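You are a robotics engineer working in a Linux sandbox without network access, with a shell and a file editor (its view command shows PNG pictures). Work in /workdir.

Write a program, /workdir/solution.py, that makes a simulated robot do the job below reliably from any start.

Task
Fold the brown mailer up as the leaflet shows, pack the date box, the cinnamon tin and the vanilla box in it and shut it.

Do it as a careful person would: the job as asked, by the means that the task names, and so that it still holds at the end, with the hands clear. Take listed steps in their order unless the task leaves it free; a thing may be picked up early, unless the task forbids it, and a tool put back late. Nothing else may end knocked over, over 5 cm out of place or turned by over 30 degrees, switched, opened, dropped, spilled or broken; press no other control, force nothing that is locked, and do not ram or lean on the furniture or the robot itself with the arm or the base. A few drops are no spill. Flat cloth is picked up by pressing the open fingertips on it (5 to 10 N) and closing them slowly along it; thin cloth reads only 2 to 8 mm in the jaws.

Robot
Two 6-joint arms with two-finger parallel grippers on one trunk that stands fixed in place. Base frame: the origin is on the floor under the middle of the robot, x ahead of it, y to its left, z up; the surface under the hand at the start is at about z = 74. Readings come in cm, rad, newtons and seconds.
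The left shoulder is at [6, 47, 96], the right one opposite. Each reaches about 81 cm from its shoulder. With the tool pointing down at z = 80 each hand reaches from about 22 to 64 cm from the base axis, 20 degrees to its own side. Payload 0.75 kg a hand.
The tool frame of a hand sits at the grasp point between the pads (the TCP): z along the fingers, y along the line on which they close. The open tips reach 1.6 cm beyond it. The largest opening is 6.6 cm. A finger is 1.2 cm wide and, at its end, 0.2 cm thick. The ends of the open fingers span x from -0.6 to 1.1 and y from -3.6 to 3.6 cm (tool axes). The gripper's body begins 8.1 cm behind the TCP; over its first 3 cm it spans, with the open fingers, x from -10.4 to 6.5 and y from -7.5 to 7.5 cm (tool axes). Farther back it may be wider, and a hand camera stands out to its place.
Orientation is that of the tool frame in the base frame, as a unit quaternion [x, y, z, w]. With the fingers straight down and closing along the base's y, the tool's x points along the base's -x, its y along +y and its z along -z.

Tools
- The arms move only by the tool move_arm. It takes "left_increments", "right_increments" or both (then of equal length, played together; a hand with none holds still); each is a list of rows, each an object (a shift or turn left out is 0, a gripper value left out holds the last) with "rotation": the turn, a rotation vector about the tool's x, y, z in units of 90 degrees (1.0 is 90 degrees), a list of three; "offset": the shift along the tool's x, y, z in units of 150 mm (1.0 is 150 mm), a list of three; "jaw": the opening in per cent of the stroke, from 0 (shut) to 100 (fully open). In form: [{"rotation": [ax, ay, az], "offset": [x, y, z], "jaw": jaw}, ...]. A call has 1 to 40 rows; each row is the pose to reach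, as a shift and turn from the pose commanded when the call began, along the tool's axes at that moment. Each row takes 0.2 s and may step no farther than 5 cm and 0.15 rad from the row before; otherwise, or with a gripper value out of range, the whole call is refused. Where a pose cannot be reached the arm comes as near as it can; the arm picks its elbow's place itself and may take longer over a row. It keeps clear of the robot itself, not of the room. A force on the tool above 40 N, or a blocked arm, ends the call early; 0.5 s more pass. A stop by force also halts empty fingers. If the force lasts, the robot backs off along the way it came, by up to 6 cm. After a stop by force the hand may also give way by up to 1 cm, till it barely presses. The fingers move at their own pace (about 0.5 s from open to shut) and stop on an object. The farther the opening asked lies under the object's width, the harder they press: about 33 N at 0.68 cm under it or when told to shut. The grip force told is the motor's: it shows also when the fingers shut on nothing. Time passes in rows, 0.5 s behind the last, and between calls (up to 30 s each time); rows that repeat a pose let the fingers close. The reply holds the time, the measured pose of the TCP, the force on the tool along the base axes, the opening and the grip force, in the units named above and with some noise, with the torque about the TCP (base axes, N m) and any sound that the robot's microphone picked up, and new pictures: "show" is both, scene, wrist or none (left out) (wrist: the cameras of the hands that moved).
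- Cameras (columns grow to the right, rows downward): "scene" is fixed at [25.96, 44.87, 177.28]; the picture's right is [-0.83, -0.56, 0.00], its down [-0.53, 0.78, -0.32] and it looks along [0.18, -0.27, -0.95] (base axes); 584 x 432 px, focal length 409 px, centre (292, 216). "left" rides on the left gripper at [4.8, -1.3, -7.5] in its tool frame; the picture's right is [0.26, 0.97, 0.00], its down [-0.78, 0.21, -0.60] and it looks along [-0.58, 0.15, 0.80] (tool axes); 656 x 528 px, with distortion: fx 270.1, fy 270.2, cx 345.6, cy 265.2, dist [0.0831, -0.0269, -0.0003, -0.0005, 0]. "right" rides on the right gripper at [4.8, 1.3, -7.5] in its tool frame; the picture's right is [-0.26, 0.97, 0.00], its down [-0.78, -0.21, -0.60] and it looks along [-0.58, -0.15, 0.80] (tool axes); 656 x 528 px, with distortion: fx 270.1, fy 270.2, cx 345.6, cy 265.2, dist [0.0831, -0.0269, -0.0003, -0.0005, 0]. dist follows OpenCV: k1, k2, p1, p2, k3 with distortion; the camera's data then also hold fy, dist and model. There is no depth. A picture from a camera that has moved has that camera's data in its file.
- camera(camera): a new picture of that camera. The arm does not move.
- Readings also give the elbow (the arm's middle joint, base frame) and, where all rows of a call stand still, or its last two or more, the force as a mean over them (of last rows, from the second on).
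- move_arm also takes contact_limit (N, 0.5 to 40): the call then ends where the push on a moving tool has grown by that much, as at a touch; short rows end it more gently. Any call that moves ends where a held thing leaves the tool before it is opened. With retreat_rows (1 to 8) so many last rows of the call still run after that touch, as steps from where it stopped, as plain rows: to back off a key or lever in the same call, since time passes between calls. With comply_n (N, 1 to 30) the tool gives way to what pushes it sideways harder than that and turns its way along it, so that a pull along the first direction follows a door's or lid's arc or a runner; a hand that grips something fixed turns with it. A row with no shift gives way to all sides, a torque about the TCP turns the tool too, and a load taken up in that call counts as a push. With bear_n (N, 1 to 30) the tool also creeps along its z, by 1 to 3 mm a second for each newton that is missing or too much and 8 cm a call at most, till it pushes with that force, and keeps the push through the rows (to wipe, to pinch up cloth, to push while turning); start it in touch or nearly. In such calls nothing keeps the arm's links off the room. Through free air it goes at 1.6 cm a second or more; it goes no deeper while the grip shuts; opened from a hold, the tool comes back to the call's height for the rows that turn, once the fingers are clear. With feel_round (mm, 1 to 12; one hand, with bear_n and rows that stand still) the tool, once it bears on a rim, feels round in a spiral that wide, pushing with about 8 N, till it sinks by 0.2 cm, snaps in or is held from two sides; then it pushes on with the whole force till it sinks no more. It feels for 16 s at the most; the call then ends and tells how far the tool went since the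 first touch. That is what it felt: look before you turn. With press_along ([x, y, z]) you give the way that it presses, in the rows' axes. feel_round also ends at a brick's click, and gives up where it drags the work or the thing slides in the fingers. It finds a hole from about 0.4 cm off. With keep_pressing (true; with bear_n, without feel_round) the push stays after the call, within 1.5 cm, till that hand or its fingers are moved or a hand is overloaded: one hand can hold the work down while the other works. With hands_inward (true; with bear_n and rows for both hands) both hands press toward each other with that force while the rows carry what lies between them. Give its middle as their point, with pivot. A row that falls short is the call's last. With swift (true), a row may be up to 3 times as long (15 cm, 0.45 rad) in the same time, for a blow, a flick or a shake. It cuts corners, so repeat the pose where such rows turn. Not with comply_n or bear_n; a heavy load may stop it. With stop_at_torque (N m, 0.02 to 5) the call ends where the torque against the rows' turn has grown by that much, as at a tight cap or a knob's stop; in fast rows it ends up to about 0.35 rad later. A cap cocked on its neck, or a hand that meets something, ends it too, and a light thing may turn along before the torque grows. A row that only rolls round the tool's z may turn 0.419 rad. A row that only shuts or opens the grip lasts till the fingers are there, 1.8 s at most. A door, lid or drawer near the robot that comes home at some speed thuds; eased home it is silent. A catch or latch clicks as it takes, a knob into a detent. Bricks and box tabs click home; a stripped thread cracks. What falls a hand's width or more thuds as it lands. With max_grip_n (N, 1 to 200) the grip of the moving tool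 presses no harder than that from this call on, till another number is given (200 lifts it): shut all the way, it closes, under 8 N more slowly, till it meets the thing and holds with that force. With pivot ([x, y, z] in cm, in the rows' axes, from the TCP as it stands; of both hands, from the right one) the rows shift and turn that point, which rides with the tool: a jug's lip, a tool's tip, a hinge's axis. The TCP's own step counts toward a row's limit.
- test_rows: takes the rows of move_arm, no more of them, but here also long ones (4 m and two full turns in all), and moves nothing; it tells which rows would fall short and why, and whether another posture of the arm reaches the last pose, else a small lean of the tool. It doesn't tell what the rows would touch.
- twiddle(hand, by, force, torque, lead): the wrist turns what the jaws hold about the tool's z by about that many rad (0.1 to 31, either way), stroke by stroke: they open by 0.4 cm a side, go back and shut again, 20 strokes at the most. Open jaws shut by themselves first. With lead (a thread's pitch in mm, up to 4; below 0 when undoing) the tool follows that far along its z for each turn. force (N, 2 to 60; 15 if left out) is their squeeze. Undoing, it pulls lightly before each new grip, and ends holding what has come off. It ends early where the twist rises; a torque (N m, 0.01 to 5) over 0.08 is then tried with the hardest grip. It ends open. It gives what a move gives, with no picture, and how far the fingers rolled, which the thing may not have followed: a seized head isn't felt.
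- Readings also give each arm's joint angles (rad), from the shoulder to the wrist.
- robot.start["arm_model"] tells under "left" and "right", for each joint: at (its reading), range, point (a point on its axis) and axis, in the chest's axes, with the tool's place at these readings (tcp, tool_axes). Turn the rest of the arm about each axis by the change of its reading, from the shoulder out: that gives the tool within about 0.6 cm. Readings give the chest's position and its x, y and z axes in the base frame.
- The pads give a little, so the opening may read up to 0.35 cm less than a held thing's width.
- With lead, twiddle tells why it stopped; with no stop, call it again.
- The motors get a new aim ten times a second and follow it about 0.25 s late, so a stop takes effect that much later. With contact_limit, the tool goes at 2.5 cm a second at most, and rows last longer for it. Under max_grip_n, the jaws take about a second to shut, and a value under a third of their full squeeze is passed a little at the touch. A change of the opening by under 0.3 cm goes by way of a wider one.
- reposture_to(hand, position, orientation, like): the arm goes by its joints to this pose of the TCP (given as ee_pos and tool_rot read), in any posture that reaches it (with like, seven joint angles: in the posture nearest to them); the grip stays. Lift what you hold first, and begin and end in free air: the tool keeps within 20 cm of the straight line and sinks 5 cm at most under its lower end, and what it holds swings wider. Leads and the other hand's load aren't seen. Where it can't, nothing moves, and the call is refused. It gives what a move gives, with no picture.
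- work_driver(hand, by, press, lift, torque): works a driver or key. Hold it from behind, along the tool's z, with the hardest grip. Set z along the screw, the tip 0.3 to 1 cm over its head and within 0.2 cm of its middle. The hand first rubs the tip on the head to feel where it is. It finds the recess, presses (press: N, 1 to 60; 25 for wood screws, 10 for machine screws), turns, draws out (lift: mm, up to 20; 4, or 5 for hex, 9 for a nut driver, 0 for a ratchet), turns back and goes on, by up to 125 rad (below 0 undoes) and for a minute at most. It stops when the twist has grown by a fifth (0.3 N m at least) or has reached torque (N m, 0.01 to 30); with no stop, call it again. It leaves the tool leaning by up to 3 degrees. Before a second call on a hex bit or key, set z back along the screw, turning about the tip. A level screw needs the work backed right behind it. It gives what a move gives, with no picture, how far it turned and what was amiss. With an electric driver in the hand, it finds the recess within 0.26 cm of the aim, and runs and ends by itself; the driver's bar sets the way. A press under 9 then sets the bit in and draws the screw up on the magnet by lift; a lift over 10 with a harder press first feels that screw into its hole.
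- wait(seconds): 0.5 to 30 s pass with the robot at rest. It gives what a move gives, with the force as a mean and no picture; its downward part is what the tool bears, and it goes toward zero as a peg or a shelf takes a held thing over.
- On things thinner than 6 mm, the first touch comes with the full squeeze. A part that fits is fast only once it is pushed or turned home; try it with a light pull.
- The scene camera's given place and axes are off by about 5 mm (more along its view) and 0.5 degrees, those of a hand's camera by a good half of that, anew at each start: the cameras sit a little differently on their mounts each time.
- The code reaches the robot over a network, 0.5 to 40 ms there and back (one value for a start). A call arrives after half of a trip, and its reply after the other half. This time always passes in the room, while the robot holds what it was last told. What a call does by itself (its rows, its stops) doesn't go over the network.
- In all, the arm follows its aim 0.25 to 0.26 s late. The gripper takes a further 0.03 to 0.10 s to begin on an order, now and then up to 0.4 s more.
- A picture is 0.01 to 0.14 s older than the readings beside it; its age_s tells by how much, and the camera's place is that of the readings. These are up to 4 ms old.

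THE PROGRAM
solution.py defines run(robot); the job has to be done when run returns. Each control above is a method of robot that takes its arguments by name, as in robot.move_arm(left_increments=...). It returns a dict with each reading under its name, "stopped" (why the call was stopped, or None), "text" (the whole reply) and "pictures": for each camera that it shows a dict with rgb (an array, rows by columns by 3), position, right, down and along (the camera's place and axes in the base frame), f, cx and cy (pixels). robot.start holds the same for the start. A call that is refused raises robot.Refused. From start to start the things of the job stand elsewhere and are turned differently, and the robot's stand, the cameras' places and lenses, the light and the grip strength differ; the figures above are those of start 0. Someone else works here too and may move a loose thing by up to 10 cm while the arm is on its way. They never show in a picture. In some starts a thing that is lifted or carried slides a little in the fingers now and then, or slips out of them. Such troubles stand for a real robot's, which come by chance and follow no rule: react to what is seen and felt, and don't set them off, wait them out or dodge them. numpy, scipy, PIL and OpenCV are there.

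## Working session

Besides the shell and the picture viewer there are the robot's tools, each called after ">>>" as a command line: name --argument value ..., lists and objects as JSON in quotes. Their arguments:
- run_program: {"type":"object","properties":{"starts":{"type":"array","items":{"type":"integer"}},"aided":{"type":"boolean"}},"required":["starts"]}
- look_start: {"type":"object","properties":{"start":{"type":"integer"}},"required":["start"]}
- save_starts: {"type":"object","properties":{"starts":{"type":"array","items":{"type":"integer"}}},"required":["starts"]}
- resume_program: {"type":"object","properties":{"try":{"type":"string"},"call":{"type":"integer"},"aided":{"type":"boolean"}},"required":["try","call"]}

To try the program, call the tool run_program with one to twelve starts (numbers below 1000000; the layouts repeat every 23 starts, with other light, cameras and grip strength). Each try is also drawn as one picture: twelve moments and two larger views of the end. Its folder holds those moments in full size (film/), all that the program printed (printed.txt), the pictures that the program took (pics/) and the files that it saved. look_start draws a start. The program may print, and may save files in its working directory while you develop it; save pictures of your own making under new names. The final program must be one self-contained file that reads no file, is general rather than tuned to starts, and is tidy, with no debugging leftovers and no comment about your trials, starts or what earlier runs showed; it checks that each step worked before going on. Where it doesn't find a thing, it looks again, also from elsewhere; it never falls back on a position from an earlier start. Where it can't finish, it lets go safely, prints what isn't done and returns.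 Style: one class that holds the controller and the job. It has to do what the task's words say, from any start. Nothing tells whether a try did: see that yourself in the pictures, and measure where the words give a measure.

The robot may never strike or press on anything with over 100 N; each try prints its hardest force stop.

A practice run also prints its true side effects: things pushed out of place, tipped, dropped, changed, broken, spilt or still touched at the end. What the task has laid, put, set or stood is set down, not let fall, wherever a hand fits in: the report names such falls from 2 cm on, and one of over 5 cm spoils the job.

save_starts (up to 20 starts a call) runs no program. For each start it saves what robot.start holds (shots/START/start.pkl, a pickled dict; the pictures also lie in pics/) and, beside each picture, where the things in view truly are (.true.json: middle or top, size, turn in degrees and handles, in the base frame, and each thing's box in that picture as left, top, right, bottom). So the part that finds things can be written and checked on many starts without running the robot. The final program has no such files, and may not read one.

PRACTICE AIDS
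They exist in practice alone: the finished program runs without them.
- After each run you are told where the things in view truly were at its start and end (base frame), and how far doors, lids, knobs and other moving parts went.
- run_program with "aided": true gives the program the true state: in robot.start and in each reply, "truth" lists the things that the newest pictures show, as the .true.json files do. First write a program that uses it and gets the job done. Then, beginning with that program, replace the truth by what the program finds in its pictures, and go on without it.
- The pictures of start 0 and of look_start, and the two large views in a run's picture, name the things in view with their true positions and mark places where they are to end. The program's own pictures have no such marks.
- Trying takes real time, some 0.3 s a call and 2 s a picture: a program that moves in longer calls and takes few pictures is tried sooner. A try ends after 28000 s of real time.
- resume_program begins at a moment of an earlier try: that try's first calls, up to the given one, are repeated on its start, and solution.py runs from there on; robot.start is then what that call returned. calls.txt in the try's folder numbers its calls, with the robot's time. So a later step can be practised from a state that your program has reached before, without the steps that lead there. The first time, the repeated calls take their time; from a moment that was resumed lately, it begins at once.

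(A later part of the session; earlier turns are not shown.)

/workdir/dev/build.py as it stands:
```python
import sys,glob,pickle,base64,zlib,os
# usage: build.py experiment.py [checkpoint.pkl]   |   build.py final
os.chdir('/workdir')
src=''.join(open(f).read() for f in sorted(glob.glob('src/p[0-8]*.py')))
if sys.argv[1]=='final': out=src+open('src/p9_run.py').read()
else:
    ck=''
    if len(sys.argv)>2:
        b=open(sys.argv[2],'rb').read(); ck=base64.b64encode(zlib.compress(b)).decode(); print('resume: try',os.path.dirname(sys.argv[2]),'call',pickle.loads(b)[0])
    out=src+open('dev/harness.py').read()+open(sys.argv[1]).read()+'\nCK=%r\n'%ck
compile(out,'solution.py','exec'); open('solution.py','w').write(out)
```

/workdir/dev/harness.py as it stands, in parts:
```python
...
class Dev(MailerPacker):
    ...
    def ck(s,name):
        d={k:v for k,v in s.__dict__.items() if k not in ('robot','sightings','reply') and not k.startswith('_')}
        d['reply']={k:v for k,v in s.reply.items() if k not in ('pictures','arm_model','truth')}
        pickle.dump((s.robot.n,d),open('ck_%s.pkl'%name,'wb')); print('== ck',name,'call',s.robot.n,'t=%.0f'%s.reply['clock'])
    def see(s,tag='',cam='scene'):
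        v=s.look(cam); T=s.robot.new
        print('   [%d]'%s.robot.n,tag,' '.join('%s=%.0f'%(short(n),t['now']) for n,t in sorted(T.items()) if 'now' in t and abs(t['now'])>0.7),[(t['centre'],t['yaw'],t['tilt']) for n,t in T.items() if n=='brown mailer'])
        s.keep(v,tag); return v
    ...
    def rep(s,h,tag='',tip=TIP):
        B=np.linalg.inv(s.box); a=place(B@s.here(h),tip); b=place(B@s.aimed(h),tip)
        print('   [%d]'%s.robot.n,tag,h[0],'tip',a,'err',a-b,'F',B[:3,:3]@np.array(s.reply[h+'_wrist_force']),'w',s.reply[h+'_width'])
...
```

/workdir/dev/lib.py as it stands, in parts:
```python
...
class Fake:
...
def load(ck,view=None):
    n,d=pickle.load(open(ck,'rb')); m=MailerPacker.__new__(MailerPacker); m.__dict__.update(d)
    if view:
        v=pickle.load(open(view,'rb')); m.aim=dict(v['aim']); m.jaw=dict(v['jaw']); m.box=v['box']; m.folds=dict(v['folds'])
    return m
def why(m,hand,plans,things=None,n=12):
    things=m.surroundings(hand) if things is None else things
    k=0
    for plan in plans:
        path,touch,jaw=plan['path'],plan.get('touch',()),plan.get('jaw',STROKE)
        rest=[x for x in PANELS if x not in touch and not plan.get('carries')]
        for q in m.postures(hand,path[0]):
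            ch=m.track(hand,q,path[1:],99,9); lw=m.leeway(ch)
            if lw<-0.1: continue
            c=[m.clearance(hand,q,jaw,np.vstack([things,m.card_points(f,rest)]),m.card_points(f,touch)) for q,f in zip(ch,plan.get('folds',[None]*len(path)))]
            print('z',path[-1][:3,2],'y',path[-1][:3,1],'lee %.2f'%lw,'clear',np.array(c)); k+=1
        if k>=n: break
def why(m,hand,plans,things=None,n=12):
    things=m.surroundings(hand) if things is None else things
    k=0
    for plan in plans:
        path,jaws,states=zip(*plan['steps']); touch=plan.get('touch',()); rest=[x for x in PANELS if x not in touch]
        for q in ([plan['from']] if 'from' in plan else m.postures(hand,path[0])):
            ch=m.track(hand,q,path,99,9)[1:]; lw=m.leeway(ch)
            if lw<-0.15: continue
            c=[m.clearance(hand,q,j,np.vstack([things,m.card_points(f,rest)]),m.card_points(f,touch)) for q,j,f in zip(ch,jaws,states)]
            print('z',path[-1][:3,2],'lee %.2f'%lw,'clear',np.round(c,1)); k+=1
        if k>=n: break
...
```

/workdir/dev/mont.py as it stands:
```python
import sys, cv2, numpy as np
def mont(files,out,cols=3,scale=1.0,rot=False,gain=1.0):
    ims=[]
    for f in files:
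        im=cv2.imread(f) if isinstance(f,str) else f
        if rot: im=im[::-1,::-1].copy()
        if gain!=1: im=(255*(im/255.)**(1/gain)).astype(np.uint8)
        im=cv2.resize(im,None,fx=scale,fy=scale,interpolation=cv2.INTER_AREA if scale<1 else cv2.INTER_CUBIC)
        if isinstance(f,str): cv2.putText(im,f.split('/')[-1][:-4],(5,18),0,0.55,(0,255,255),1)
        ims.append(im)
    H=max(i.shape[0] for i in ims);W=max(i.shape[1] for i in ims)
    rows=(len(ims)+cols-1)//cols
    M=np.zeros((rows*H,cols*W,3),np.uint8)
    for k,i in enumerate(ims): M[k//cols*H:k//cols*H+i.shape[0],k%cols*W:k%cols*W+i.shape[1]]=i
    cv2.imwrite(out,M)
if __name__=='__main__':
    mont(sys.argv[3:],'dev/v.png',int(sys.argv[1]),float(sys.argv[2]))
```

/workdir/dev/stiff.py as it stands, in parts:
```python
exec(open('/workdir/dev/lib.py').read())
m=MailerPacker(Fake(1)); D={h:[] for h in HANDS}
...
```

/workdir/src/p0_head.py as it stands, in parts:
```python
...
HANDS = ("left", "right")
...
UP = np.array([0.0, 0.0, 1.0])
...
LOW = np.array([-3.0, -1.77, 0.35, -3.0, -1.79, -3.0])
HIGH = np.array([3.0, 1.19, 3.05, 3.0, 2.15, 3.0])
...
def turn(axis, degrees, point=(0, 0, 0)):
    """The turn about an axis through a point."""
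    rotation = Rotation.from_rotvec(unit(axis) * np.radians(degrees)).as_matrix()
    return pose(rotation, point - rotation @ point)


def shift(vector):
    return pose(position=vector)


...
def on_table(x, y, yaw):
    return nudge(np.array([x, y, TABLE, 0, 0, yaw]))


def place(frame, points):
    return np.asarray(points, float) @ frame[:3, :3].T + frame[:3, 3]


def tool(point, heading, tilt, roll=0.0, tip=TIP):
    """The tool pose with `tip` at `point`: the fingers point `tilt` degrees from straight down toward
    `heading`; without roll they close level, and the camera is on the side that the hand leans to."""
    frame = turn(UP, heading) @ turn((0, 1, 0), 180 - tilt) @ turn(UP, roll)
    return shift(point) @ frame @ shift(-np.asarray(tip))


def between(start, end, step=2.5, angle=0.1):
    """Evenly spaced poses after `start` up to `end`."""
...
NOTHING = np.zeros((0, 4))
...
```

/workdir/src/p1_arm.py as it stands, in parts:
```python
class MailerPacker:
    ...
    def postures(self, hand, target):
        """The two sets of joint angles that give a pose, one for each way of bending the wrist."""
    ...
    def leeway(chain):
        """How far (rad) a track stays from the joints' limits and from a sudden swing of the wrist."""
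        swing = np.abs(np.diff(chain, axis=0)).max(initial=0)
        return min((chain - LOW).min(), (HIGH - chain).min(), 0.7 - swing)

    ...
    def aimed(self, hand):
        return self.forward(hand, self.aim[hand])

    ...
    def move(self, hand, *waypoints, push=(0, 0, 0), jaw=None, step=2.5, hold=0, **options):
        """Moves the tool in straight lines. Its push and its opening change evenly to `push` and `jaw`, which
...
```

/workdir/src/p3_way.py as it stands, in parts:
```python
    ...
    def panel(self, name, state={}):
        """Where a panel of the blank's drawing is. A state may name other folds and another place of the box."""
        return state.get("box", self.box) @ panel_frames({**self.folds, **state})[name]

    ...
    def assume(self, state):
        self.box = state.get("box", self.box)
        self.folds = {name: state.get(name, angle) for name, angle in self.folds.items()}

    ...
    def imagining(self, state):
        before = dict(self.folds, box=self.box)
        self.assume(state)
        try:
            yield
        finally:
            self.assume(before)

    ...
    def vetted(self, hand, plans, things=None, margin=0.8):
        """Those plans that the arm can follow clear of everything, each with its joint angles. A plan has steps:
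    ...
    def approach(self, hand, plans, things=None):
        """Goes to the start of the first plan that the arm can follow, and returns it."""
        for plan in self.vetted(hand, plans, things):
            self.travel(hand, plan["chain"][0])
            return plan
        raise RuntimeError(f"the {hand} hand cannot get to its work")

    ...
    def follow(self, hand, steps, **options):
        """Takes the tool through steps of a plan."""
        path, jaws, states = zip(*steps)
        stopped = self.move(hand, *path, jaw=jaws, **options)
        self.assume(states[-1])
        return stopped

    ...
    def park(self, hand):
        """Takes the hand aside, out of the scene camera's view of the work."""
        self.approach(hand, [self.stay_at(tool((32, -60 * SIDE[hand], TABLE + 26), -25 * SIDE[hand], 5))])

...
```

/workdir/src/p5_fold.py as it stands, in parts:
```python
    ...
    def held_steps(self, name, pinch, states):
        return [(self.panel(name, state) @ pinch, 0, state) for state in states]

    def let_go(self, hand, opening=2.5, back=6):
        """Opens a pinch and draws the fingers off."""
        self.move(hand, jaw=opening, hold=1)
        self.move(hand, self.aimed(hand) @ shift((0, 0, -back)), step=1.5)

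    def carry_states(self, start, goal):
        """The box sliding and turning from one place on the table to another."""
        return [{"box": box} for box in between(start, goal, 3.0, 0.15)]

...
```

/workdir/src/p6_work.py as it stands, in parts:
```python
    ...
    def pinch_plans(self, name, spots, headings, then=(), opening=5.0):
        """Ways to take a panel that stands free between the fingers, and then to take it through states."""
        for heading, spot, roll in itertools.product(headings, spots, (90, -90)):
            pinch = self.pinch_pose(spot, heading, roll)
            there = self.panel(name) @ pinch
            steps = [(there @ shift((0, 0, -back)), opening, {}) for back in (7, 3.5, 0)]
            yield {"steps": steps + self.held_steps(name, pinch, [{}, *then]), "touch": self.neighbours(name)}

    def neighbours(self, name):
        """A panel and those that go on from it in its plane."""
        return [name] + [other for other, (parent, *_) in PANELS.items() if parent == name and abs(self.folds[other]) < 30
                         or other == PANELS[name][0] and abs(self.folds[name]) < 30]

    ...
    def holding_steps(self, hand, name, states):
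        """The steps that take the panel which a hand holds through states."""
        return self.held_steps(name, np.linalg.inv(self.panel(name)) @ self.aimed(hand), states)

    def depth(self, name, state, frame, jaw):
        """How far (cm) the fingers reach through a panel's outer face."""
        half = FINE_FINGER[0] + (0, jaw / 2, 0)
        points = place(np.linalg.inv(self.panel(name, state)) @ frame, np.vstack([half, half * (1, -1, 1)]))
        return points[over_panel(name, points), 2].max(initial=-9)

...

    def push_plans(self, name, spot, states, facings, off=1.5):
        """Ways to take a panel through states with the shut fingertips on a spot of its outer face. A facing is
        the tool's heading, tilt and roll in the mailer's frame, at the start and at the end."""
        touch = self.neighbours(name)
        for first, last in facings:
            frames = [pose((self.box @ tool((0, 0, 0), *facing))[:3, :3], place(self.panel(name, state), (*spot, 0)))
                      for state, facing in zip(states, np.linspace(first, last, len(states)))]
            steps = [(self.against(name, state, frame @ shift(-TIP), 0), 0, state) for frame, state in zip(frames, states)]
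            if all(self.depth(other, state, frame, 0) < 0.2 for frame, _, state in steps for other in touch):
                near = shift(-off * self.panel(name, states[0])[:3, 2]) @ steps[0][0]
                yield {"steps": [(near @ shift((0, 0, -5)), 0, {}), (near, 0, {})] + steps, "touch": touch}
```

```bash
cd /workdir; cat > dev/e11.py <<'E'
def experiment(m):
    E='left back ear'; goal=on_table(40,26,np.radians(-115)); N=14
    boxes=between(m.box,goal,np.linalg.norm(goal[:3,3]-m.box[:3,3])/9.99,9)
    states=[{'back':a,E:np.interp(a,(0,70,100,138),(45,5,5,-17)),'box':boxes[min(k,9)]} for k,a in enumerate(np.linspace(10,138,N))]
    S=m.holding_steps('left',E,states); m.follow('left',S,step=1.5,hold=1); m.rep('left','138'); m.see()
    fac=[((h,t,r),)*2 for t in (50,55,60) for h in (195,180,210) for r in (0,-90,90)]
    P=m.approach('right',m.push_plans('lid',(8.3,15.5),[{'back':a} for a in np.linspace(138,166,5)],fac))
    m.move('right',jaw=0); m.follow('right',P['steps'][1:3],step=1,hold=1); m.rep('right','touch'); m.see()
    m.let_go('left',4,6); m.see()
    for k in (4,5,6):
        m.follow('right',P['steps'][k-1:k+1] if k==4 else P['steps'][k:k+1],step=0.7,hold=1); m.rep('right','press'); m.see()
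    m.robot.wait(seconds=12); m.see()
    m.follow('right',P['steps'][2:6][::-1],step=0.7,hold=1); m.see()
    m.move('left',S[-1][0],step=1.5); m.move('left',jaw=0,hold=4); m.rep('left','repinch')
    m.follow('right',P['steps'][:2][::-1]); m.park('right'); m.see(); m.S=S; m.ck('pressed')
    m.follow('left',m.holding_steps('left',E,[{'back':a,E:np.interp(a,(0,70,100,138),(45,5,5,-17))} for a in np.linspace(138,84,6)]),step=1.5,hold=1); m.rep('left','84'); m.see()
    m.ck('up')
E
python3 dev/build.py dev/e11.py runs/030_start1/ck_pinch.pkl
```

```text
resume: try runs/030_start1 call 95
```

>>> resume_program --try "runs/030_start1" --call 95 --aided true

```text
start 1: the program ran to its end; ended at 162 s after 29 calls; force stops 0; side effects: kit box left back ear is still touched; picture: runs/033_start1/film.png
truly, at the start (base frame, cm): brown mailer middle [34.6, 19.7, 74.1], turned -80.0 degrees; date box middle [52.7, -15.7, 76.4], turned 149.0 degrees; brown mailer inside top [35.0, 19.8, 74.3], turned -80.0 degrees; cinnamon tin middle [48.8, -23.3, 76.4], turned 153.0 degrees; vanilla box middle [45.2, -30.1, 76.4], turned 156.0 degrees; brown mailer right inner wall middle [38.5, -1.8, 74.1], turned to 0.0 degrees (shut 90.0, open 0.0); brown mailer right wall top middle [37.8, 2.0, 74.1], turned to 0.0 degrees (shut 90.0, open 0.0); brown mailer right outer wall middle [37.1, 6.0, 74.1], turned to -0.0 degrees (shut 90.0, open 0.0); brown mailer front wall middle [25.0, 18.0, 74.1], turned to 0.0 degrees (shut 90.0, open 0.0); brown mailer right front ear middle [27.4, 5.4, 74.1], turned to -0.0 degrees (shut 90.0, open 0.0); goods board middle [49.0, -22.8, 74.8], turned 152.0 degrees; brown mailer back wall middle [44.2, 21.5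, 74.1], turned to -0.0 degrees (shut 90.0, open 0.0); brown mailer right back ear middle [46.4, 8.9, 74.1], turned to 0.0 degrees (shut 90.0, open 0.0); brown mailer left front ear middle [22.8, 30.5, 74.1], turned to -0.0 degrees (shut 90.0, open 0.0); brown mailer left outer wall middle [32.1, 33.5, 74.1], turned to 0.0 degrees (shut 90.0, open 0.0); brown mailer left back ear middle [41.8, 34.0, 74.1], turned to 0.0 degrees (shut 90.0, open 0.0)
truly, at the end (base frame, cm): brown mailer middle [40.4, 26.4, 75.2], turned -117.0 degrees; date box middle [52.7, -15.7, 76.4], turned 149.0 degrees; brown mailer inside top [40.7, 26.2, 75.4], turned -117.0 degrees; cinnamon tin middle [48.8, -23.3, 76.4], turned 153.0 degrees; vanilla box middle [45.2, -30.1, 76.4], turned 156.0 degrees; brown mailer left back ear middle [51.7, 35.2, 77.7], turned to 6.7 degrees (shut 90.0, open 0.0); brown mailer left lid wing middle [52.6, 34.7, 87.5], turned to 0.0 degrees (shut 90.0, open 0.0); brown mailer left outer wall middle [46.7, 38.9, 74.3], turned to 2.6 degrees (shut 90.0, open 0.0); brown mailer left wall top middle [48.5, 42.4, 74.2], turned to 1.4 degrees (shut 90.0, open 0.0); brown mailer left inner wall middle [50.3, 45.9, 74.2], turned to 0.7 degrees (shut 90.0, open 0.0); brown mailer back wall middle [46.3, 23.7, 78.8], turned to 84.9 degrees (shut 90.0, open 0.0); brown mailer lid middle [47.2, 24.1, 88.4], turned to 1.4 degrees (shut 90.0, open 0.0); brown mailer left front ear middle [37.5, 42.1, 74.3], turned to 1.7 degrees (shut 90.0, open 0.0); brown mailer tuck flap middle [48.1, 24.5, 97.6], turned to 0.0 degrees (shut 90.0, open 0.0); brown mailer front wall middle [31.6, 30.8, 75.3], turned to 0.8 degrees (shut 90.0, open 0.0); brown mailer right back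 ear middle [40.8, 12.2, 79.7], turned to -7.2 degrees (shut 90.0, open 0.0)
truly, parts that move: brown mailer right inner wall turns from 90 (shut) to 0 (open) degrees: 0 at the start, -0.1 to 0.2 on the way, -0.1 at the end; brown mailer right wall top turns from 90 (shut) to 0 (open) degrees: 0 at the start, -0.1 to 1.3 on the way, 0.3 at the end; brown mailer right outer wall turns from 90 (shut) to 0 (open) degrees: -0 at the start, -0.1 to 1.1 on the way, -0 at the end; brown mailer front wall turns from 90 (shut) to 0 (open) degrees: 0 at the start, 0 to 0.9 on the way, 0.8 at the end; brown mailer right front ear turns from 90 (shut) to 0 (open) degrees: -0 at the start, -0 to 1 on the way, 0.8 at the end; brown mailer back wall turns from 90 (shut) to 0 (open) degrees: -0 at the start, -0.4 to 144.4 on the way, 84.9 at the end; brown mailer right back ear turns from 90 (shut) to 0 (open) degrees: 0 at the start, -18.9 to 1.2 on the way, -7.2 at the end; brown mailer left front ear turns from 90 (shut) to 0 (open) degrees: -0 at the start, -0 to 1.7 on the way, 1.7 at the end
   [97] 138 l tip [-11.87   2.86   3.73] err [ 0.14 -0.02 -0.19] F [-1.52  3.49 -0.4 ] w 0.2
   [98]  back=137 front=1 Lbackear=-16 Lfrontear=1 Rbackear=-2 Rfrontear=1 Rwing=1 []
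   [102] touch r tip [ 8.44 -0.22  6.77] err [ 0.14  0.25 -0.  ] F [2.42 0.25 1.5 ] w 0.0
   [103]  back=137 Lbackear=-16 Lfrontear=1 lid=1 Rbackear=-4 Rfrontear=1 Rwing=1 []
   [106]  back=130 Lbackear=-2 Lfrontear=1 Rbackear=-1 Rfrontear=1 Rwing=1 []
   [107] press r tip [ 8.15 -0.94  5.71] err [-0.15  0.92  0.71] F [0.37 2.05 3.  ] w 0.0
   [108]  back=136 Lbackear=-3 Lfrontear=1 lid=1 Rbackear=-2 Rfrontear=1 Rwing=1 []
   [109] press r tip [ 7.76 -1.08  5.52] err [-0.54  1.3   1.51] F [2.92 0.59 5.4 ] w 0.0
   [110]  back=138 Lbackear=-5 Lfrontear=1 lid=1 Rbackear=-4 Rfrontear=1 Rwing=1 []
   [111] press r tip [ 7.33 -1.31  5.24] err [-0.97  1.48  2.3 ] F [2.59 1.32 8.5 ] w 0.0
   [112]  back=141 Lbackear=-9 Lfrontear=1 lid=1 Rbackear=-8 Rfrontear=1 Rwing=1 []
   [114]  back=144 Lbackear=-20 lid=1 Rbackear=-19 Rfrontear=1 Rwing=1 []
   [116]  back=127 Lbackear=-3 Lfrontear=1 lid=1 Rbackear=-7 Rwing=1 [([39.6, 27.0, 74.1], -120.0, 0)]
   [118] repinch l tip [-11.95   2.83   3.87] err [ 0.06 -0.05 -0.04] F [-1.15  0.34  1.3 ] w 0.18
   [122]  back=136 front=1 Lbackear=-12 Lfrontear=1 lid=2 Rbackear=-7 Rfrontear=1 Rwing=1 []
== ck pressed call 122 t=158
   [123] 84 l tip [-12.25   6.43   5.06] err [-0.16 -0.06 -0.04] F [ 2.33 -3.11  1.1 ] w 0.18
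   [124]  back=85 front=1 Lbackear=7 Lfrontear=2 Louter=3 Ltop=1 lid=1 Rbackear=-7 [([40.4, 26.4, 75.2], -117.0, 5)]
== ck up call 124 t=162
```

```bash
cd /workdir; python3 - <<'E'
p='/workdir/src/p3_way.py'; s=open(p).read()
s=s.replace('''        path, jaws, states = zip(*steps)
        stopped = self.move(hand, *path, jaw=jaws, **options)
''','''        path, jaws, states = zip(*steps)
        stopped = self.move(hand, *path, jaw=jaws, push=[state.get("push", np.zeros(3)) for state in states], **options)
''')
open(p,'w').write(s)
p='/workdir/src/p6_work.py'; s=open(p).read()
s=s.replace('''    def push_plans(self, name, spot, states, facings, off=1.5):
        """Ways to take a panel through states with the shut fingertips on a spot of its outer face. A facing is
        the tool's heading, tilt and roll in the mailer's frame, at the start and at the end."""
        touch = self.neighbours(name)
''','''    def push_plans(self, name, spot, states, facings, force, off=1.5):
        """Ways to take a panel through states with the shut fingertips on a spot of its outer face. A facing is
        the tool's heading, tilt and roll in the mailer's frame, at the start and at the end."""
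        touch = self.neighbours(name)
        states = [dict(state, push=force * (k > 0) * self.panel(name, state)[:3, 2]) for k, state in enumerate(states)]
''')
s+='''
    def rocked(self, angle):
        """The mailer's pose when it is rocked back about its back crease."""
        return self.box @ turn((1, 0, 0), -angle, (0, 6.15, 0))
'''
open(p,'w').write(s)
E
cat > dev/a.py <<'E'
from lib import *
m=load('/workdir/runs/033_start1/ck_up.pkl'); E='left back ear'; flat=m.box; SET=72; RHO=42
states=[{'back':max(w,SET),'box':m.rocked(max(SET-w,0)),E:np.interp(w,(0,70),(45,5))} for w in np.linspace(SET,SET-RHO,5)]
plan={'steps':m.holding_steps('left',E,states),'touch':[E,'back'],'from':m.aim['left']}
why(m,'left',[plan]); p=next(m.vetted('left',[plan])); m.aim['left']=p['chain'][-1]
then=[{'front':np.interp(t,(0,1),(0,92)),'box':m.rocked(RHO*max(1-1.3*t,0))} for t in np.linspace(0,1,9)[1:]]
m.assume(states[-1])
for hd in (160,150,140,130):
    why(m,'right',m.pinch_plans('front',[(7.3,-10.6)],[hd],then))
E
cd dev; python3 a.py
```

```text
Traceback (most recent call last):
  File "/workdir/dev/a.py", line 5, in <module>
    why(m,'left',[plan]); p=next(m.vetted('left',[plan])); m.aim['left']=p['chain'][-1]
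                            ~~~~^^^^^^^^^^^^^^^^^^^^^^^^^
StopIteration
```

```bash
cd /workdir; python3 - <<'E'
p='/workdir/dev/lib.py'; s=open(p).read()
a=s.index('def why('); b=s.index('def why(',a+5); s=s[:a]+s[b:]
s=s.replace('''            if lw<-0.15: continue
''','''            if lw<0.03:
                if lw>-0.6: L=np.minimum(ch-LOW,HIGH-ch); i,j=np.unravel_index(L.argmin(),L.shape); print('  lee %.2f step %d joint %d swing %.2f'%(lw,i,j,np.abs(np.diff(ch,axis=0)).max(initial=0)))
                continue
''')
open(p,'w').write(s)
E
cat > dev/a.py <<'E'
from lib import *
m=load('/workdir/runs/033_start1/ck_up.pkl'); E='left back ear'; SET=72; RHO=40
pinch=np.linalg.inv(m.panel(E))@m.aimed('left'); m0=dict(m.folds)
m.clutter=NOTHING
for yaw in (-115,-105,-90,-75):
 for x in (34,37,40):
  for y in (24,29):
    m.box=on_table(x,y,np.radians(yaw)); m.folds=dict(m0)
    states=[{'back':max(w,SET),'box':m.rocked(max(SET-w,0)),E:np.interp(w,(0,70),(45,5))} for w in np.linspace(SET,SET-RHO,5)]
    plan={'steps':m.held_steps(E,pinch,states),'touch':[E,'back']}
    m.aim['right']=m.postures('right',tool((32,-60,100),-25,5))[0]
    p=next(m.vetted('left',[plan]),None)
    if p is None: print((yaw,x,y),'L no',end='; '); continue
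    m.aim['left']=p['chain'][-1]; m.jaw['left']=0
    then=[{'front':np.interp(t,(0,1),(0,92)),'box':m.rocked(RHO*max(1-1.3*t,0))} for t in np.linspace(0,1,9)[1:]]
    m.assume(states[-1])
    r=[hd for hd in (165,155,145,135) if next(m.vetted('right',m.pinch_plans('front',[(7.3,-10.6)],[hd],then)),None)]
    print((yaw,x,y),'L %.2f'%m.leeway(p['chain']),r,end='; ')
 print()
E
cd dev; python3 a.py
```

```text
(-115, 34, 24) L no; (-115, 34, 29) L no; (-115, 37, 24) L 0.03 []; (-115, 37, 29) L 0.04 []; (-115, 40, 24) L no; (-115, 40, 29) L no; 
(-105, 34, 24) L no; (-105, 34, 29) L no; (-105, 37, 24) L 0.19 []; (-105, 37, 29) L 0.18 []; (-105, 40, 24) L 0.07 []; (-105, 40, 29) L 0.06 []; 
(-90, 34, 24) L 0.43 []; (-90, 34, 29) L 0.42 []; (-90, 37, 24) L 0.37 []; (-90, 37, 29) L 0.35 []; (-90, 40, 24) L 0.29 []; (-90, 40, 29) L 0.27 []; 
(-75, 34, 24) L no; (-75, 34, 29) L no; (-75, 37, 24) L 0.43 []; (-75, 37, 29) L 0.44 []; (-75, 40, 24) L 0.44 []; (-75, 40, 29) L 0.43 []; 
```

```bash
cd /workdir; cat > dev/a.py <<'E'
from lib import *
m=load('/workdir/runs/033_start1/ck_up.pkl'); E='left back ear'; SET=72; RHO=40
m0=dict(m.folds); m.clutter=NOTHING
for yaw,x,y in ((-95,38,24),(-95,38,29)):
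    m.box=on_table(x,y,np.radians(yaw)); m.folds=dict(m0)
    st={'back':SET,'box':m.rocked(RHO),E:25}
    m.aim['left']=m.postures('left',tool((32,60,100),25,5))[0]
    then=[{'front':np.interp(t,(0,1),(0,92)),'box':m.rocked(RHO*max(1-1.3*t,0))} for t in np.linspace(0,1,9)[1:]]
    m.assume(st)
    for hd in (165,145):
        print(yaw,x,y,hd); why(m,'right',m.pinch_plans('front',[(7.3,-10.6)],[hd],then))
E
cd dev; python3 a.py
```

```text
-95 38 24 165
z [ 0.08  0.96 -0.26] lee 0.05 clear [ 1.2 -1.2 -1.2 -1.2 -1.3 -1.4 -1.5 -1.5 -2.2 -3.5 -3.5 -3.2]
z [ 0.08  0.96 -0.26] lee 0.15 clear [0.7 1.6 0.5 0.5 0.5 0.5 0.5 0.5 0.5 0.1 0.4 0.5]
-95 38 24 145
  lee -0.52 step 11 joint 1 swing 1.22
-95 38 29 165
  lee 0.00 step 0 joint 3 swing 0.36
  lee 0.02 step 11 joint 1 swing 0.37
-95 38 29 145
  lee -0.41 step 11 joint 1 swing 1.11
```

```bash
cd /workdir; cat > dev/a.py <<'E'
from lib import *
m=load('/workdir/runs/033_start1/ck_up.pkl'); E='left back ear'; SET=72
pinch=np.linalg.inv(m.panel(E))@m.aimed('left'); m0=dict(m.folds)
m.clutter=NOTHING
for yaw in (-105,-90,-75):
 for x in (34,37,40):
  for y in (22,29):
    m.box=on_table(x,y,np.radians(yaw)); m.folds=dict(m0)
    states=[{'back':SET,'box':m.rocked(SET-w),E:np.interp(w,(0,70),(45,5))} for w in np.linspace(SET,0,7)]
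    plan={'steps':m.held_steps(E,pinch,states),'touch':[E,'back']}
    p=next(m.vetted('left',[plan]),None)
    then=[{'front':np.interp(t,(0,1),(0,92)),'box':m.rocked(SET*(1-t))} for t in np.linspace(0,1,9)[1:]]
    m.assume(states[-1])
    r=[hd for hd in (90,75,60,45) if next(m.vetted('left',m.pinch_plans('front',[(0.5,-10.6)],[hd],then)),None)]
    print((yaw,x,y),p and 'L %.2f'%m.leeway(p['chain']),r,end='; ')
 print()
m.folds=dict(m0,front=92,back=72); m.folds[E]=15
import collections
for st in ((36,20,-90),(36,28,-105),(36,29,-90),(38,26,-120)):
  m.box=on_table(st[0],st[1],np.radians(st[2])); 
  m.aim['left']=next(m.vetted('left',m.pinch_plans('front',[(0.5,-10.6)],[65])))['chain'][-1]; m.jaw['left']=0
  for wall,sg in (('back',1),('front',-1)):
    ear=f'right {wall} ear'; t=time.time(); out=[]
    with m.imagining({'right back ear':80} if wall=='front' else {}):
      for t0 in (50,65,80):
        for h0,h1 in ((20,-45),(20,-20),(0,-45),(0,-20),(35,-20)):
          for roll in (0,90,180,-90):
            P=next(m.vetted('right',m.push_plans(ear,(14.6,sg*10.2),[{ear:a} for a in np.linspace(-5,160,9)],[((180+sg*h0,t0,roll),(180+sg*h1,t0,roll))],2)),None)
            if P: out.append((t0,h0,h1,roll,round(float(m.leeway(P['chain'])),2)))
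    print(st,wall,out,round(time.time()-t))
E
cd dev; python3 a.py
```

```text
(-105, 34, 22) None [90, 75, 60]; (-105, 34, 29) None [90, 75, 60]; (-105, 37, 22) None [90, 75, 60]; (-105, 37, 29) None [90, 75, 60]; (-105, 40, 22) None [90, 75, 60]; (-105, 40, 29) None [90, 75, 60]; 
(-90, 34, 22) L 0.19 [90, 75, 60]; (-90, 34, 29) L 0.12 [90, 75, 60]; (-90, 37, 22) L 0.10 [90, 75, 60]; (-90, 37, 29) L 0.09 [90, 75, 60]; (-90, 40, 22) None [90, 75, 60]; (-90, 40, 29) None [90, 75, 60]; 
(-75, 34, 22) None [90, 75, 60]; (-75, 34, 29) None [90, 75, 60]; (-75, 37, 22) L 0.30 [90, 75, 60]; (-75, 37, 29) L 0.27 [90, 75, 60]; (-75, 40, 22) L 0.22 [90, 75, 60]; (-75, 40, 29) L 0.19 [90, 75, 60]; 
(36, 20, -90) back [] 4
(36, 20, -90) front [] 4
(36, 28, -105) back [] 4
(36, 28, -105) front [] 3
(36, 29, -90) back [] 3
(36, 29, -90) front [] 3
(38, 26, -120) back [] 4
(38, 26, -120) front [] 4
```

```bash
cd /workdir; cat > dev/a.py <<'E'
from lib import *
m=load('/workdir/runs/033_start1/ck_up.pkl'); E='left back ear'; m0=dict(m.folds)
m.clutter=NOTHING
m.folds=dict(m0,front=92,back=72); m.folds[E]=15
for st in ((36,20,-90),):
  m.box=on_table(st[0],st[1],np.radians(st[2])); 
  m.aim['left']=next(m.vetted('left',m.pinch_plans('front',[(0.5,-10.6)],[65])))['chain'][-1]; m.jaw['left']=0
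  for wall,sg in (('back',1),('front',-1)):
    ear=f'right {wall} ear'; t=time.time(); out=[]
    with m.imagining({'right back ear':80} if wall=='front' else {}):
      for t0 in (55,):
        for h0,h1 in ((20,-45),(0,-20)):
          for roll in (0,90,180):
            print(wall,t0,h0,h1,roll); why(m,'right',m.push_plans(ear,(14.6,sg*10.2),[{ear:a} for a in np.linspace(-5,160,9)],[((180+sg*h0,t0,roll),(180+sg*h1,t0,roll))],2))
E
cd dev; python3 a.py
```

```text
back 55 20 -45 0
back 55 20 -45 90
back 55 20 -45 180
back 55 0 -20 0
back 55 0 -20 90
back 55 0 -20 180
front 55 20 -45 0
front 55 20 -45 90
front 55 20 -45 180
front 55 0 -20 0
front 55 0 -20 90
front 55 0 -20 180
```

```bash
cd /workdir; python3 - <<'E'
p='/workdir/src/p6_work.py'; s=open(p).read()
s=s.replace('''        touch = self.neighbours(name)
        states = [dict(state, push''','''        states = [dict(state, push''')
s=s.replace('''            if all(self.depth(other, state, frame, 0) < 0.2 for frame, _, state in steps for other in touch):
                near = shift(-off * self.panel(name, states[0])[:3, 2]) @ steps[0][0]
                yield {"steps": [(near @ shift((0, 0, -5)), 0, {}), (near, 0, {})] + steps, "touch": touch}
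''','''            near = shift(-off * self.panel(name, states[0])[:3, 2]) @ steps[0][0]
            yield {"steps": [(near @ shift((0, 0, -5)), 0, {}), (near, 0, {})] + steps, "touch": [name]}
''')
open(p,'w').write(s)
E
cd dev; python3 a.py
```

```text
back 55 20 -45 0
back 55 20 -45 90
back 55 20 -45 180
back 55 0 -20 0
z [ 0.28  0.77 -0.57] lee 0.15 clear [ 5.2  2.   2.1  2.7  3.1  3.4  2.8  1.7  1.   0.6 -0.4]
z [ 0.28  0.77 -0.57] lee 0.15 clear [ 5.2  2.   2.1  2.7  3.1  3.4  2.8  1.7  1.   0.6 -0.4]
back 55 0 -20 90
z [ 0.28  0.77 -0.57] lee 0.14 clear [ 4.8  1.6  1.8  2.3  2.7  3.   3.1  1.8  1.1  0.4 -0.2]
  lee -0.22 step 10 joint 5 swing 0.20
back 55 0 -20 180
z [ 0.28  0.77 -0.57] lee 0.15 clear [ 3.   0.1  0.6  1.3  1.9  2.3  1.6  1.7  1.   0.6 -0.2]
z [ 0.28  0.77 -0.57] lee 0.15 clear [ 3.   0.1  0.6  1.3  1.9  2.3  1.6  1.7  1.   0.6 -0.2]
front 55 20 -45 0
  lee -0.27 step 10 joint 1 swing 0.53
  lee -0.27 step 10 joint 1 swing 0.53
front 55 20 -45 90
  lee -0.27 step 10 joint 1 swing 0.51
  lee -0.27 step 10 joint 1 swing 0.51
front 55 20 -45 180
  lee -0.28 step 10 joint 1 swing 0.52
  lee -0.28 step 10 joint 1 swing 0.52
front 55 0 -20 0
z [-0.28  0.77 -0.57] lee 0.14 clear [2.2 1.4 2.8 2.7 2.7 2.7 2.5 1.4 0.8 0.6 0.8]
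z [-0.28  0.77 -0.57] lee 0.14 clear [2.2 1.4 2.8 2.7 2.7 2.7 2.5 1.4 0.8 0.6 0.8]
front 55 0 -20 90
z [-0.28  0.77 -0.57] lee 0.12 clear [ 2.7  2.7  2.9  2.8  2.3  2.2  0.6 -0.7 -1.5 -1.6 -1. ]
  lee 0.03 step 10 joint 5 swing 0.17
front 55 0 -20 180
z [-0.28  0.77 -0.57] lee 0.13 clear [1.8 1.4 1.5 1.4 1.3 1.3 0.7 0.7 0.7 0.6 0.7]
z [-0.28  0.77 -0.57] lee 0.13 clear [1.8 1.4 1.5 1.4 1.3 1.3 0.7 0.7 0.7 0.6 0.7]
```

```bash
cd /workdir; cat > dev/e12.py <<'E'
def experiment(m):
    E='left back ear'; SET=72; goal=on_table(36,22,np.radians(-90)); m.folds[E]=5
    m.follow('left',m.holding_steps('left',E,[dict(s,back=SET) for s in m.carry_states(m.box,goal)]),step=1.5,hold=1); m.see('station')
    states=[{'back':SET,'box':m.rocked(SET-w),E:np.interp(w,(0,70),(45,5))} for w in np.linspace(SET,0,7)]
    then=[{'front':np.interp(t,(0,1),(0,100)),'box':m.rocked(SET*(1-t))} for t in np.linspace(0,1,9)[1:]]
    m.follow('left',m.holding_steps('left',E,states),step=1.5,hold=1); m.rep('left','laid'); m.see()
    m.let_go('left',5,7); m.folds[E]=15; m.see('let go'); m.ck('onback')
    S=m.pinch('left',m.pinch_plans('front',[(-2,-10.6)],[70,80],then,6.6)); m.rep('left','pinched'); m.see()
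    m.follow('left',S[:4],step=1.5,hold=1); m.rep('left','half'); m.see()
    m.follow('left',S[4:],step=1.5,hold=1); m.rep('left','down'); m.see(); m.ck('front')
E
python3 dev/build.py dev/e12.py runs/033_start1/ck_up.pkl
```

```text
resume: try runs/033_start1 call 124
```

>>> resume_program --try "runs/033_start1" --call 124 --aided true

```text
start 1: the program ran to its end; ended at 170 s after 5 calls; force stops 0; side effects: kit box left back ear is still touched; picture: runs/034_start1/film.png
truly, at the start (base frame, cm): brown mailer middle [34.6, 19.7, 74.1], turned -80.0 degrees; date box middle [52.7, -15.7, 76.4], turned 149.0 degrees; brown mailer inside top [35.0, 19.8, 74.3], turned -80.0 degrees; cinnamon tin middle [48.8, -23.3, 76.4], turned 153.0 degrees; vanilla box middle [45.2, -30.1, 76.4], turned 156.0 degrees; brown mailer right inner wall middle [38.5, -1.8, 74.1], turned to 0.0 degrees (shut 90.0, open 0.0); brown mailer right wall top middle [37.8, 2.0, 74.1], turned to 0.0 degrees (shut 90.0, open 0.0); brown mailer right outer wall middle [37.1, 6.0, 74.1], turned to -0.0 degrees (shut 90.0, open 0.0); brown mailer front wall middle [25.0, 18.0, 74.1], turned to 0.0 degrees (shut 90.0, open 0.0); brown mailer right front ear middle [27.4, 5.4, 74.1], turned to -0.0 degrees (shut 90.0, open 0.0); goods board middle [49.0, -22.8, 74.8], turned 152.0 degrees; brown mailer back wall middle [44.2, 21.5, 74.1], turned to -0.0 degrees (shut 90.0, open 0.0); brown mailer right back ear middle [46.4, 8.9, 74.1], turned to 0.0 degrees (shut 90.0, open 0.0); brown mailer left front ear middle [22.8, 30.5, 74.1], turned to -0.0 degrees (shut 90.0, open 0.0); brown mailer left outer wall middle [32.1, 33.5, 74.1], turned to 0.0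 degrees (shut 90.0, open 0.0); brown mailer left back ear middle [41.8, 34.0, 74.1], turned to 0.0 degrees (shut 90.0, open 0.0)
truly, at the end (base frame, cm): brown mailer middle [40.8, 21.9, 79.7], turned -87.0 degrees; date box middle [52.7, -15.7, 76.4], turned 149.0 degrees; brown mailer inside top [41.1, 21.9, 79.4], turned -87.0 degrees; cinnamon tin middle [48.8, -23.3, 76.4], turned 153.0 degrees; vanilla box middle [45.2, -30.1, 76.4], turned 156.0 degrees; brown mailer left back ear middle [46.3, 34.8, 75.5], turned to 24.9 degrees (shut 90.0, open 0.0); brown mailer left lid wing middle [56.1, 34.7, 74.8], turned to 0.0 degrees (shut 90.0, open 0.0); brown mailer left outer wall middle [40.0, 35.9, 79.7], turned to 0.4 degrees (shut 90.0, open 0.0); brown mailer left wall top middle [39.8, 39.9, 79.7], turned to 1.1 degrees (shut 90.0, open 0.0); brown mailer back wall middle [47.2, 22.3, 74.4], turned to 65.9 degrees (shut 90.0, open 0.0); brown mailer lid middle [56.8, 22.8, 74.8], turned to -0.1 degrees (shut 90.0, open 0.0); brown mailer left inner wall middle [39.7, 43.8, 79.8], turned to 0.9 degrees (shut 90.0, open 0.0); brown mailer left front ear middle [35.8, 34.4, 88.4], turned to 1.3 degrees (shut 90.0, open 0.0); brown mailer tuck flap middle [66.1, 23.3, 75.2], turned to 0.0 degrees (shut 90.0, open 0.0); brown mailer front wall middle [36.4, 21.7, 88.4], turned to 0.9 degrees (shut 90.0, open 0.0); brown mailer right back ear middle [47.8, 9.5, 74.3], turned to -0.9 degrees (shut 90.0, open 0.0)
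truly, parts that move: brown mailer right inner wall turns from 90 (shut) to 0 (open) degrees: 0 at the start, 0 to 0 on the way, 0 at the end; brown mailer right wall top turns from 90 (shut) to 0 (open) degrees: 0 at the start, 0 to 0.4 on the way, 0.4 at the end; brown mailer right outer wall turns from 90 (shut) to 0 (open) degrees: -0 at the start, -0 to 0.2 on the way, 0.2 at the end; brown mailer front wall turns from 90 (shut) to 0 (open) degrees: 0 at the start, 0 to 1 on the way, 0.9 at the end; brown mailer right front ear turns from 90 (shut) to 0 (open) degrees: -0 at the start, -0 to -0 on the way, -0 at the end; brown mailer back wall turns from 90 (shut) to 0 (open) degrees: -0 at the start, -0.2 to 144.3 on the way, 65.9 at the end; brown mailer right back ear turns from 90 (shut) to 0 (open) degrees: 0 at the start, -18.5 to 1.2 on the way, -0.9 at the end; brown mailer left front ear turns from 90 (shut) to 0 (open) degrees: -0 at the start, -0 to 1.3 on the way, 1.3 at the end
   [126] station back=72 front=1 Lbackear=-6 Lfrontear=1 Linner=1 Ltop=1 lid=1 Rbackear=-7 [([38.5, 21.0, 74.2], -78.0, 0)]
   [127] laid l tip [-11.69   6.28   5.32] err [-0.2   0.01  0.01] F [-0.   -3.2  -3.69] w 0.2
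   [128]  back=66 front=1 Lbackear=45 Lfrontear=1 Linner=1 Ltop=1 [([40.8, 22.0, 79.7], -87.0, 63)]
    ~~~~~~~~^^^^^^^^^^^^
  File "solution.py", line 805, in let_go
    self.move(hand, self.aimed(hand) @ shift((0, 0, -back)), step=1.5)
    ~~~~~~~~~^^^^^^^^^^^^^^^^^^^^^^^^^^^^^^^^^^^^^^^^^^^^^^^^^^^^^^^^^
  File "solution.py", line 305, in move
    raise RuntimeError(f"the {hand} hand cannot reach")
RuntimeError: the left hand cannot reach
```

```bash
cd /workdir; cat > dev/e12.py <<'E'
def experiment(m):
    E='left back ear'; SET=67; goal=on_table(34,22,np.radians(-88)); m.folds[E]=5
    m.follow('left',m.holding_steps('left',E,[dict(s,back=SET) for s in m.carry_states(m.box,goal)]),step=1.5,hold=1)
    states=[{'back':SET,'box':m.rocked(SET-w),E:np.interp(w,(0,70),(45,5))} for w in np.linspace(SET,0,7)]
    m.follow('left',m.holding_steps('left',E,states),step=1.5,hold=1); m.rep('left','laid')
    m.let_go('left',5,5); m.move('left',shift(4*UP)@m.aimed('left')); m.folds[E]=15; m.see('let go'); m.ck('onback')
    t=m.robot.new['brown mailer']; print(t, m.box[:3,3],m.fix[:3,3])
    m.box=m.fix@turn(UP,t['yaw'],t['centre'])@turn((1,0,0),-t['tilt'],t['centre'])@shift(np.array(t['centre'])-(0,0,0.15)); print(m.box); m.folds['back']=t['tilt']
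    then=[{'front':np.interp(k,(0,1),(0,100)),'box':m.rocked(-t['tilt']*k)} for k in np.linspace(0,1,9)[1:]]
    S=m.pinch('left',m.pinch_plans('front',[(-2,-10.6)],[70,80],then,6.6)); m.rep('left','pinched'); m.see()
    m.follow('left',S[:4],step=1.5,hold=1); m.rep('left','half'); m.see()
    m.follow('left',S[4:],step=1.5,hold=1); m.rep('left','down'); m.see(); m.ck('front')
E
python3 dev/build.py dev/e12.py runs/033_start1/ck_up.pkl
```

```text
resume: try runs/033_start1 call 124
```

>>> resume_program --try "runs/033_start1" --call 124 --aided true

```text
start 1: the program ran to its end; ended at 173 s after 6 calls; force stops 0; side effects: none; picture: runs/035_start1/film.png
truly, at the start (base frame, cm): brown mailer middle [34.6, 19.7, 74.1], turned -80.0 degrees; date box middle [52.7, -15.7, 76.4], turned 149.0 degrees; brown mailer inside top [35.0, 19.8, 74.3], turned -80.0 degrees; cinnamon tin middle [48.8, -23.3, 76.4], turned 153.0 degrees; vanilla box middle [45.2, -30.1, 76.4], turned 156.0 degrees; brown mailer right inner wall middle [38.5, -1.8, 74.1], turned to 0.0 degrees (shut 90.0, open 0.0); brown mailer right wall top middle [37.8, 2.0, 74.1], turned to 0.0 degrees (shut 90.0, open 0.0); brown mailer right outer wall middle [37.1, 6.0, 74.1], turned to -0.0 degrees (shut 90.0, open 0.0); brown mailer front wall middle [25.0, 18.0, 74.1], turned to 0.0 degrees (shut 90.0, open 0.0); brown mailer right front ear middle [27.4, 5.4, 74.1], turned to -0.0 degrees (shut 90.0, open 0.0); goods board middle [49.0, -22.8, 74.8], turned 152.0 degrees; brown mailer back wall middle [44.2, 21.5, 74.1], turned to -0.0 degrees (shut 90.0, open 0.0); brown mailer right back ear middle [46.4, 8.9, 74.1], turned to 0.0 degrees (shut 90.0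, open 0.0); brown mailer left front ear middle [22.8, 30.5, 74.1], turned to -0.0 degrees (shut 90.0, open 0.0); brown mailer left outer wall middle [32.1, 33.5, 74.1], turned to 0.0 degrees (shut 90.0, open 0.0); brown mailer left back ear middle [41.8, 34.0, 74.1], turned to 0.0 degrees (shut 90.0, open 0.0)
truly, at the end (base frame, cm): brown mailer middle [39.3, 22.2, 79.8], turned -85.0 degrees; date box middle [52.7, -15.7, 76.4], turned 149.0 degrees; brown mailer inside top [39.6, 22.3, 79.5], turned -85.0 degrees; cinnamon tin middle [48.8, -23.3, 76.4], turned 153.0 degrees; vanilla box middle [45.2, -30.1, 76.4], turned 156.0 degrees; brown mailer left back ear middle [44.1, 35.3, 75.1], turned to 18.8 degrees (shut 90.0, open 0.0); brown mailer left lid wing middle [53.9, 35.6, 74.2], turned to 0.0 degrees (shut 90.0, open 0.0); brown mailer left outer wall middle [38.0, 36.2, 79.8], turned to 0.4 degrees (shut 90.0, open 0.0); brown mailer left wall top middle [37.6, 40.1, 79.8], turned to 1.2 degrees (shut 90.0, open 0.0); brown mailer left inner wall middle [37.4, 44.1, 79.9], turned to 0.9 degrees (shut 90.0, open 0.0); brown mailer left front ear middle [34.3, 34.6, 88.7], turned to 1.3 degrees (shut 90.0, open 0.0); brown mailer lid middle [55.0, 23.7, 74.2], turned to -0.4 degrees (shut 90.0, open 0.0); brown mailer back wall middle [45.4, 22.8, 74.2], turned to 66.2 degrees (shut 90.0, open 0.0); brown mailer front wall middle [35.4, 21.9, 88.8], turned to 0.9 degrees (shut 90.0, open 0.0); brown mailer tuck flap middle [64.2, 24.6, 74.2], turned to 0.0 degrees (shut 90.0, open 0.0); brown mailer right lid wing middle [56.1, 11.8, 74.3], turned to 1.2 degrees (shut 90.0, open 0.0)
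truly, parts that move: brown mailer right inner wall turns from 90 (shut) to 0 (open) degrees: 0 at the start, 0 to 0 on the way, 0 at the end; brown mailer right wall top turns from 90 (shut) to 0 (open) degrees: 0 at the start, 0 to 0 on the way, 0 at the end; brown mailer right outer wall turns from 90 (shut) to 0 (open) degrees: -0 at the start, -0 to -0 on the way, -0 at the end; brown mailer front wall turns from 90 (shut) to 0 (open) degrees: 0 at the start, 0 to 1 on the way, 0.9 at the end; brown mailer right front ear turns from 90 (shut) to 0 (open) degrees: -0 at the start, -0 to -0 on the way, -0 at the end; brown mailer back wall turns from 90 (shut) to 0 (open) degrees: -0 at the start, -0 to 84.2 on the way, 66.2 at the end; brown mailer right back ear turns from 90 (shut) to 0 (open) degrees: 0 at the start, -7 to 0 on the way, -1 at the end; brown mailer left front ear turns from 90 (shut) to 0 (open) degrees: -0 at the start, -0 to 1.3 on the way, 1.3 at the end
   [126] laid l tip [-11.75   6.7    5.3 ] err [-0.27 -0.02  0.01] F [-0.23 -3.25 -2.53] w 0.2
   [130] let go back=66 front=1 Lbackear=19 Lfrontear=1 Linner=1 Ltop=1 Rwing=1 [([39.3, 22.2, 79.8], -85.0, 66)]
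== ck onback call 130 t=173
{'name': 'brown mailer', 'centre': [39.3, 22.2, 79.8], 'size': [20.6, 12.3, 0.3], 'yaw': -85.0, 'tilt': 66, 'foot_top_z': [74.1, 85.5]} [37.74 22.13 79.66] [-0.35 -0.03 -0.  ]
[[ 0.09  0.4   0.91 38.68]
 [-1.    0.04  0.09 22.4 ]
 [ 0.   -0.91  0.41 79.74]
 [ 0.    0.    0.    1.  ]]
Traceback (most recent call last):
  File "solution.py", line 979, in run
    try: experiment(m)
         ~~~~~~~~~~^^^
  File "solution.py", line 991, in experiment
    S=m.pinch('left',m.pinch_plans('front',[(-2,-10.6)],[70,80],then,6.6)); m.rep('left','pinched'); m.see()
TypeError: 'numpy.ndarray' object is not callable
```

```bash
cd /workdir; cat > dev/a.py <<'E'
from lib import *
import collections
NAMES={'front wall':'front','back wall':'back','lid':'lid','tuck flap':'flap',**{f'{d} {a}':f'{d} {b}' for d in HANDS for a,b in (('front ear','front ear'),('back ear','back ear'),('outer wall','outer'),('wall top','top'),('inner wall','inner'),('lid wing','wing'))}}
D=collections.defaultdict(list); S={}
for i in range(23):
    t=Fake(i).truth
    if 'brown mailer' not in t: continue
    b=t['brown mailer']; B=np.linalg.inv(on_table(*b['centre'][:2],np.radians(b['yaw'])))
    for n,v in t.items():
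        if n[13:] in NAMES: D[NAMES[n[13:]]].append(place(B,v['centre'])); S[NAMES[n[13:]]]=v.get('size')
print({k:(np.mean(v,0)[:2].round(2).tolist(),S[k]) for k,v in D.items()})
E
cd dev; python3 a.py
```

```text
{'right outer': ([14.0, 0.03], None), 'right front ear': ([12.78, -9.62], None), 'right top': ([17.98, 0.05], None), 'front': ([0.02, -9.76], None), 'right back ear': ([12.74, 9.69], None), 'back': ([-0.01, 9.83], None), 'right inner': ([21.91, 0.04], None), 'right wing': ([11.95, 19.44], None), 'left outer': ([-14.01, -0.01], None), 'lid': ([0.02, 19.47], None), 'left front ear': ([-12.74, -9.72], None), 'left back ear': ([-12.76, 9.68], None), 'left wing': ([-11.81, 19.54], None), 'flap': ([0.23, 28.8], None), 'left top': ([-17.99, -0.03], None), 'left inner': ([-21.92, 0.09], None)}
```

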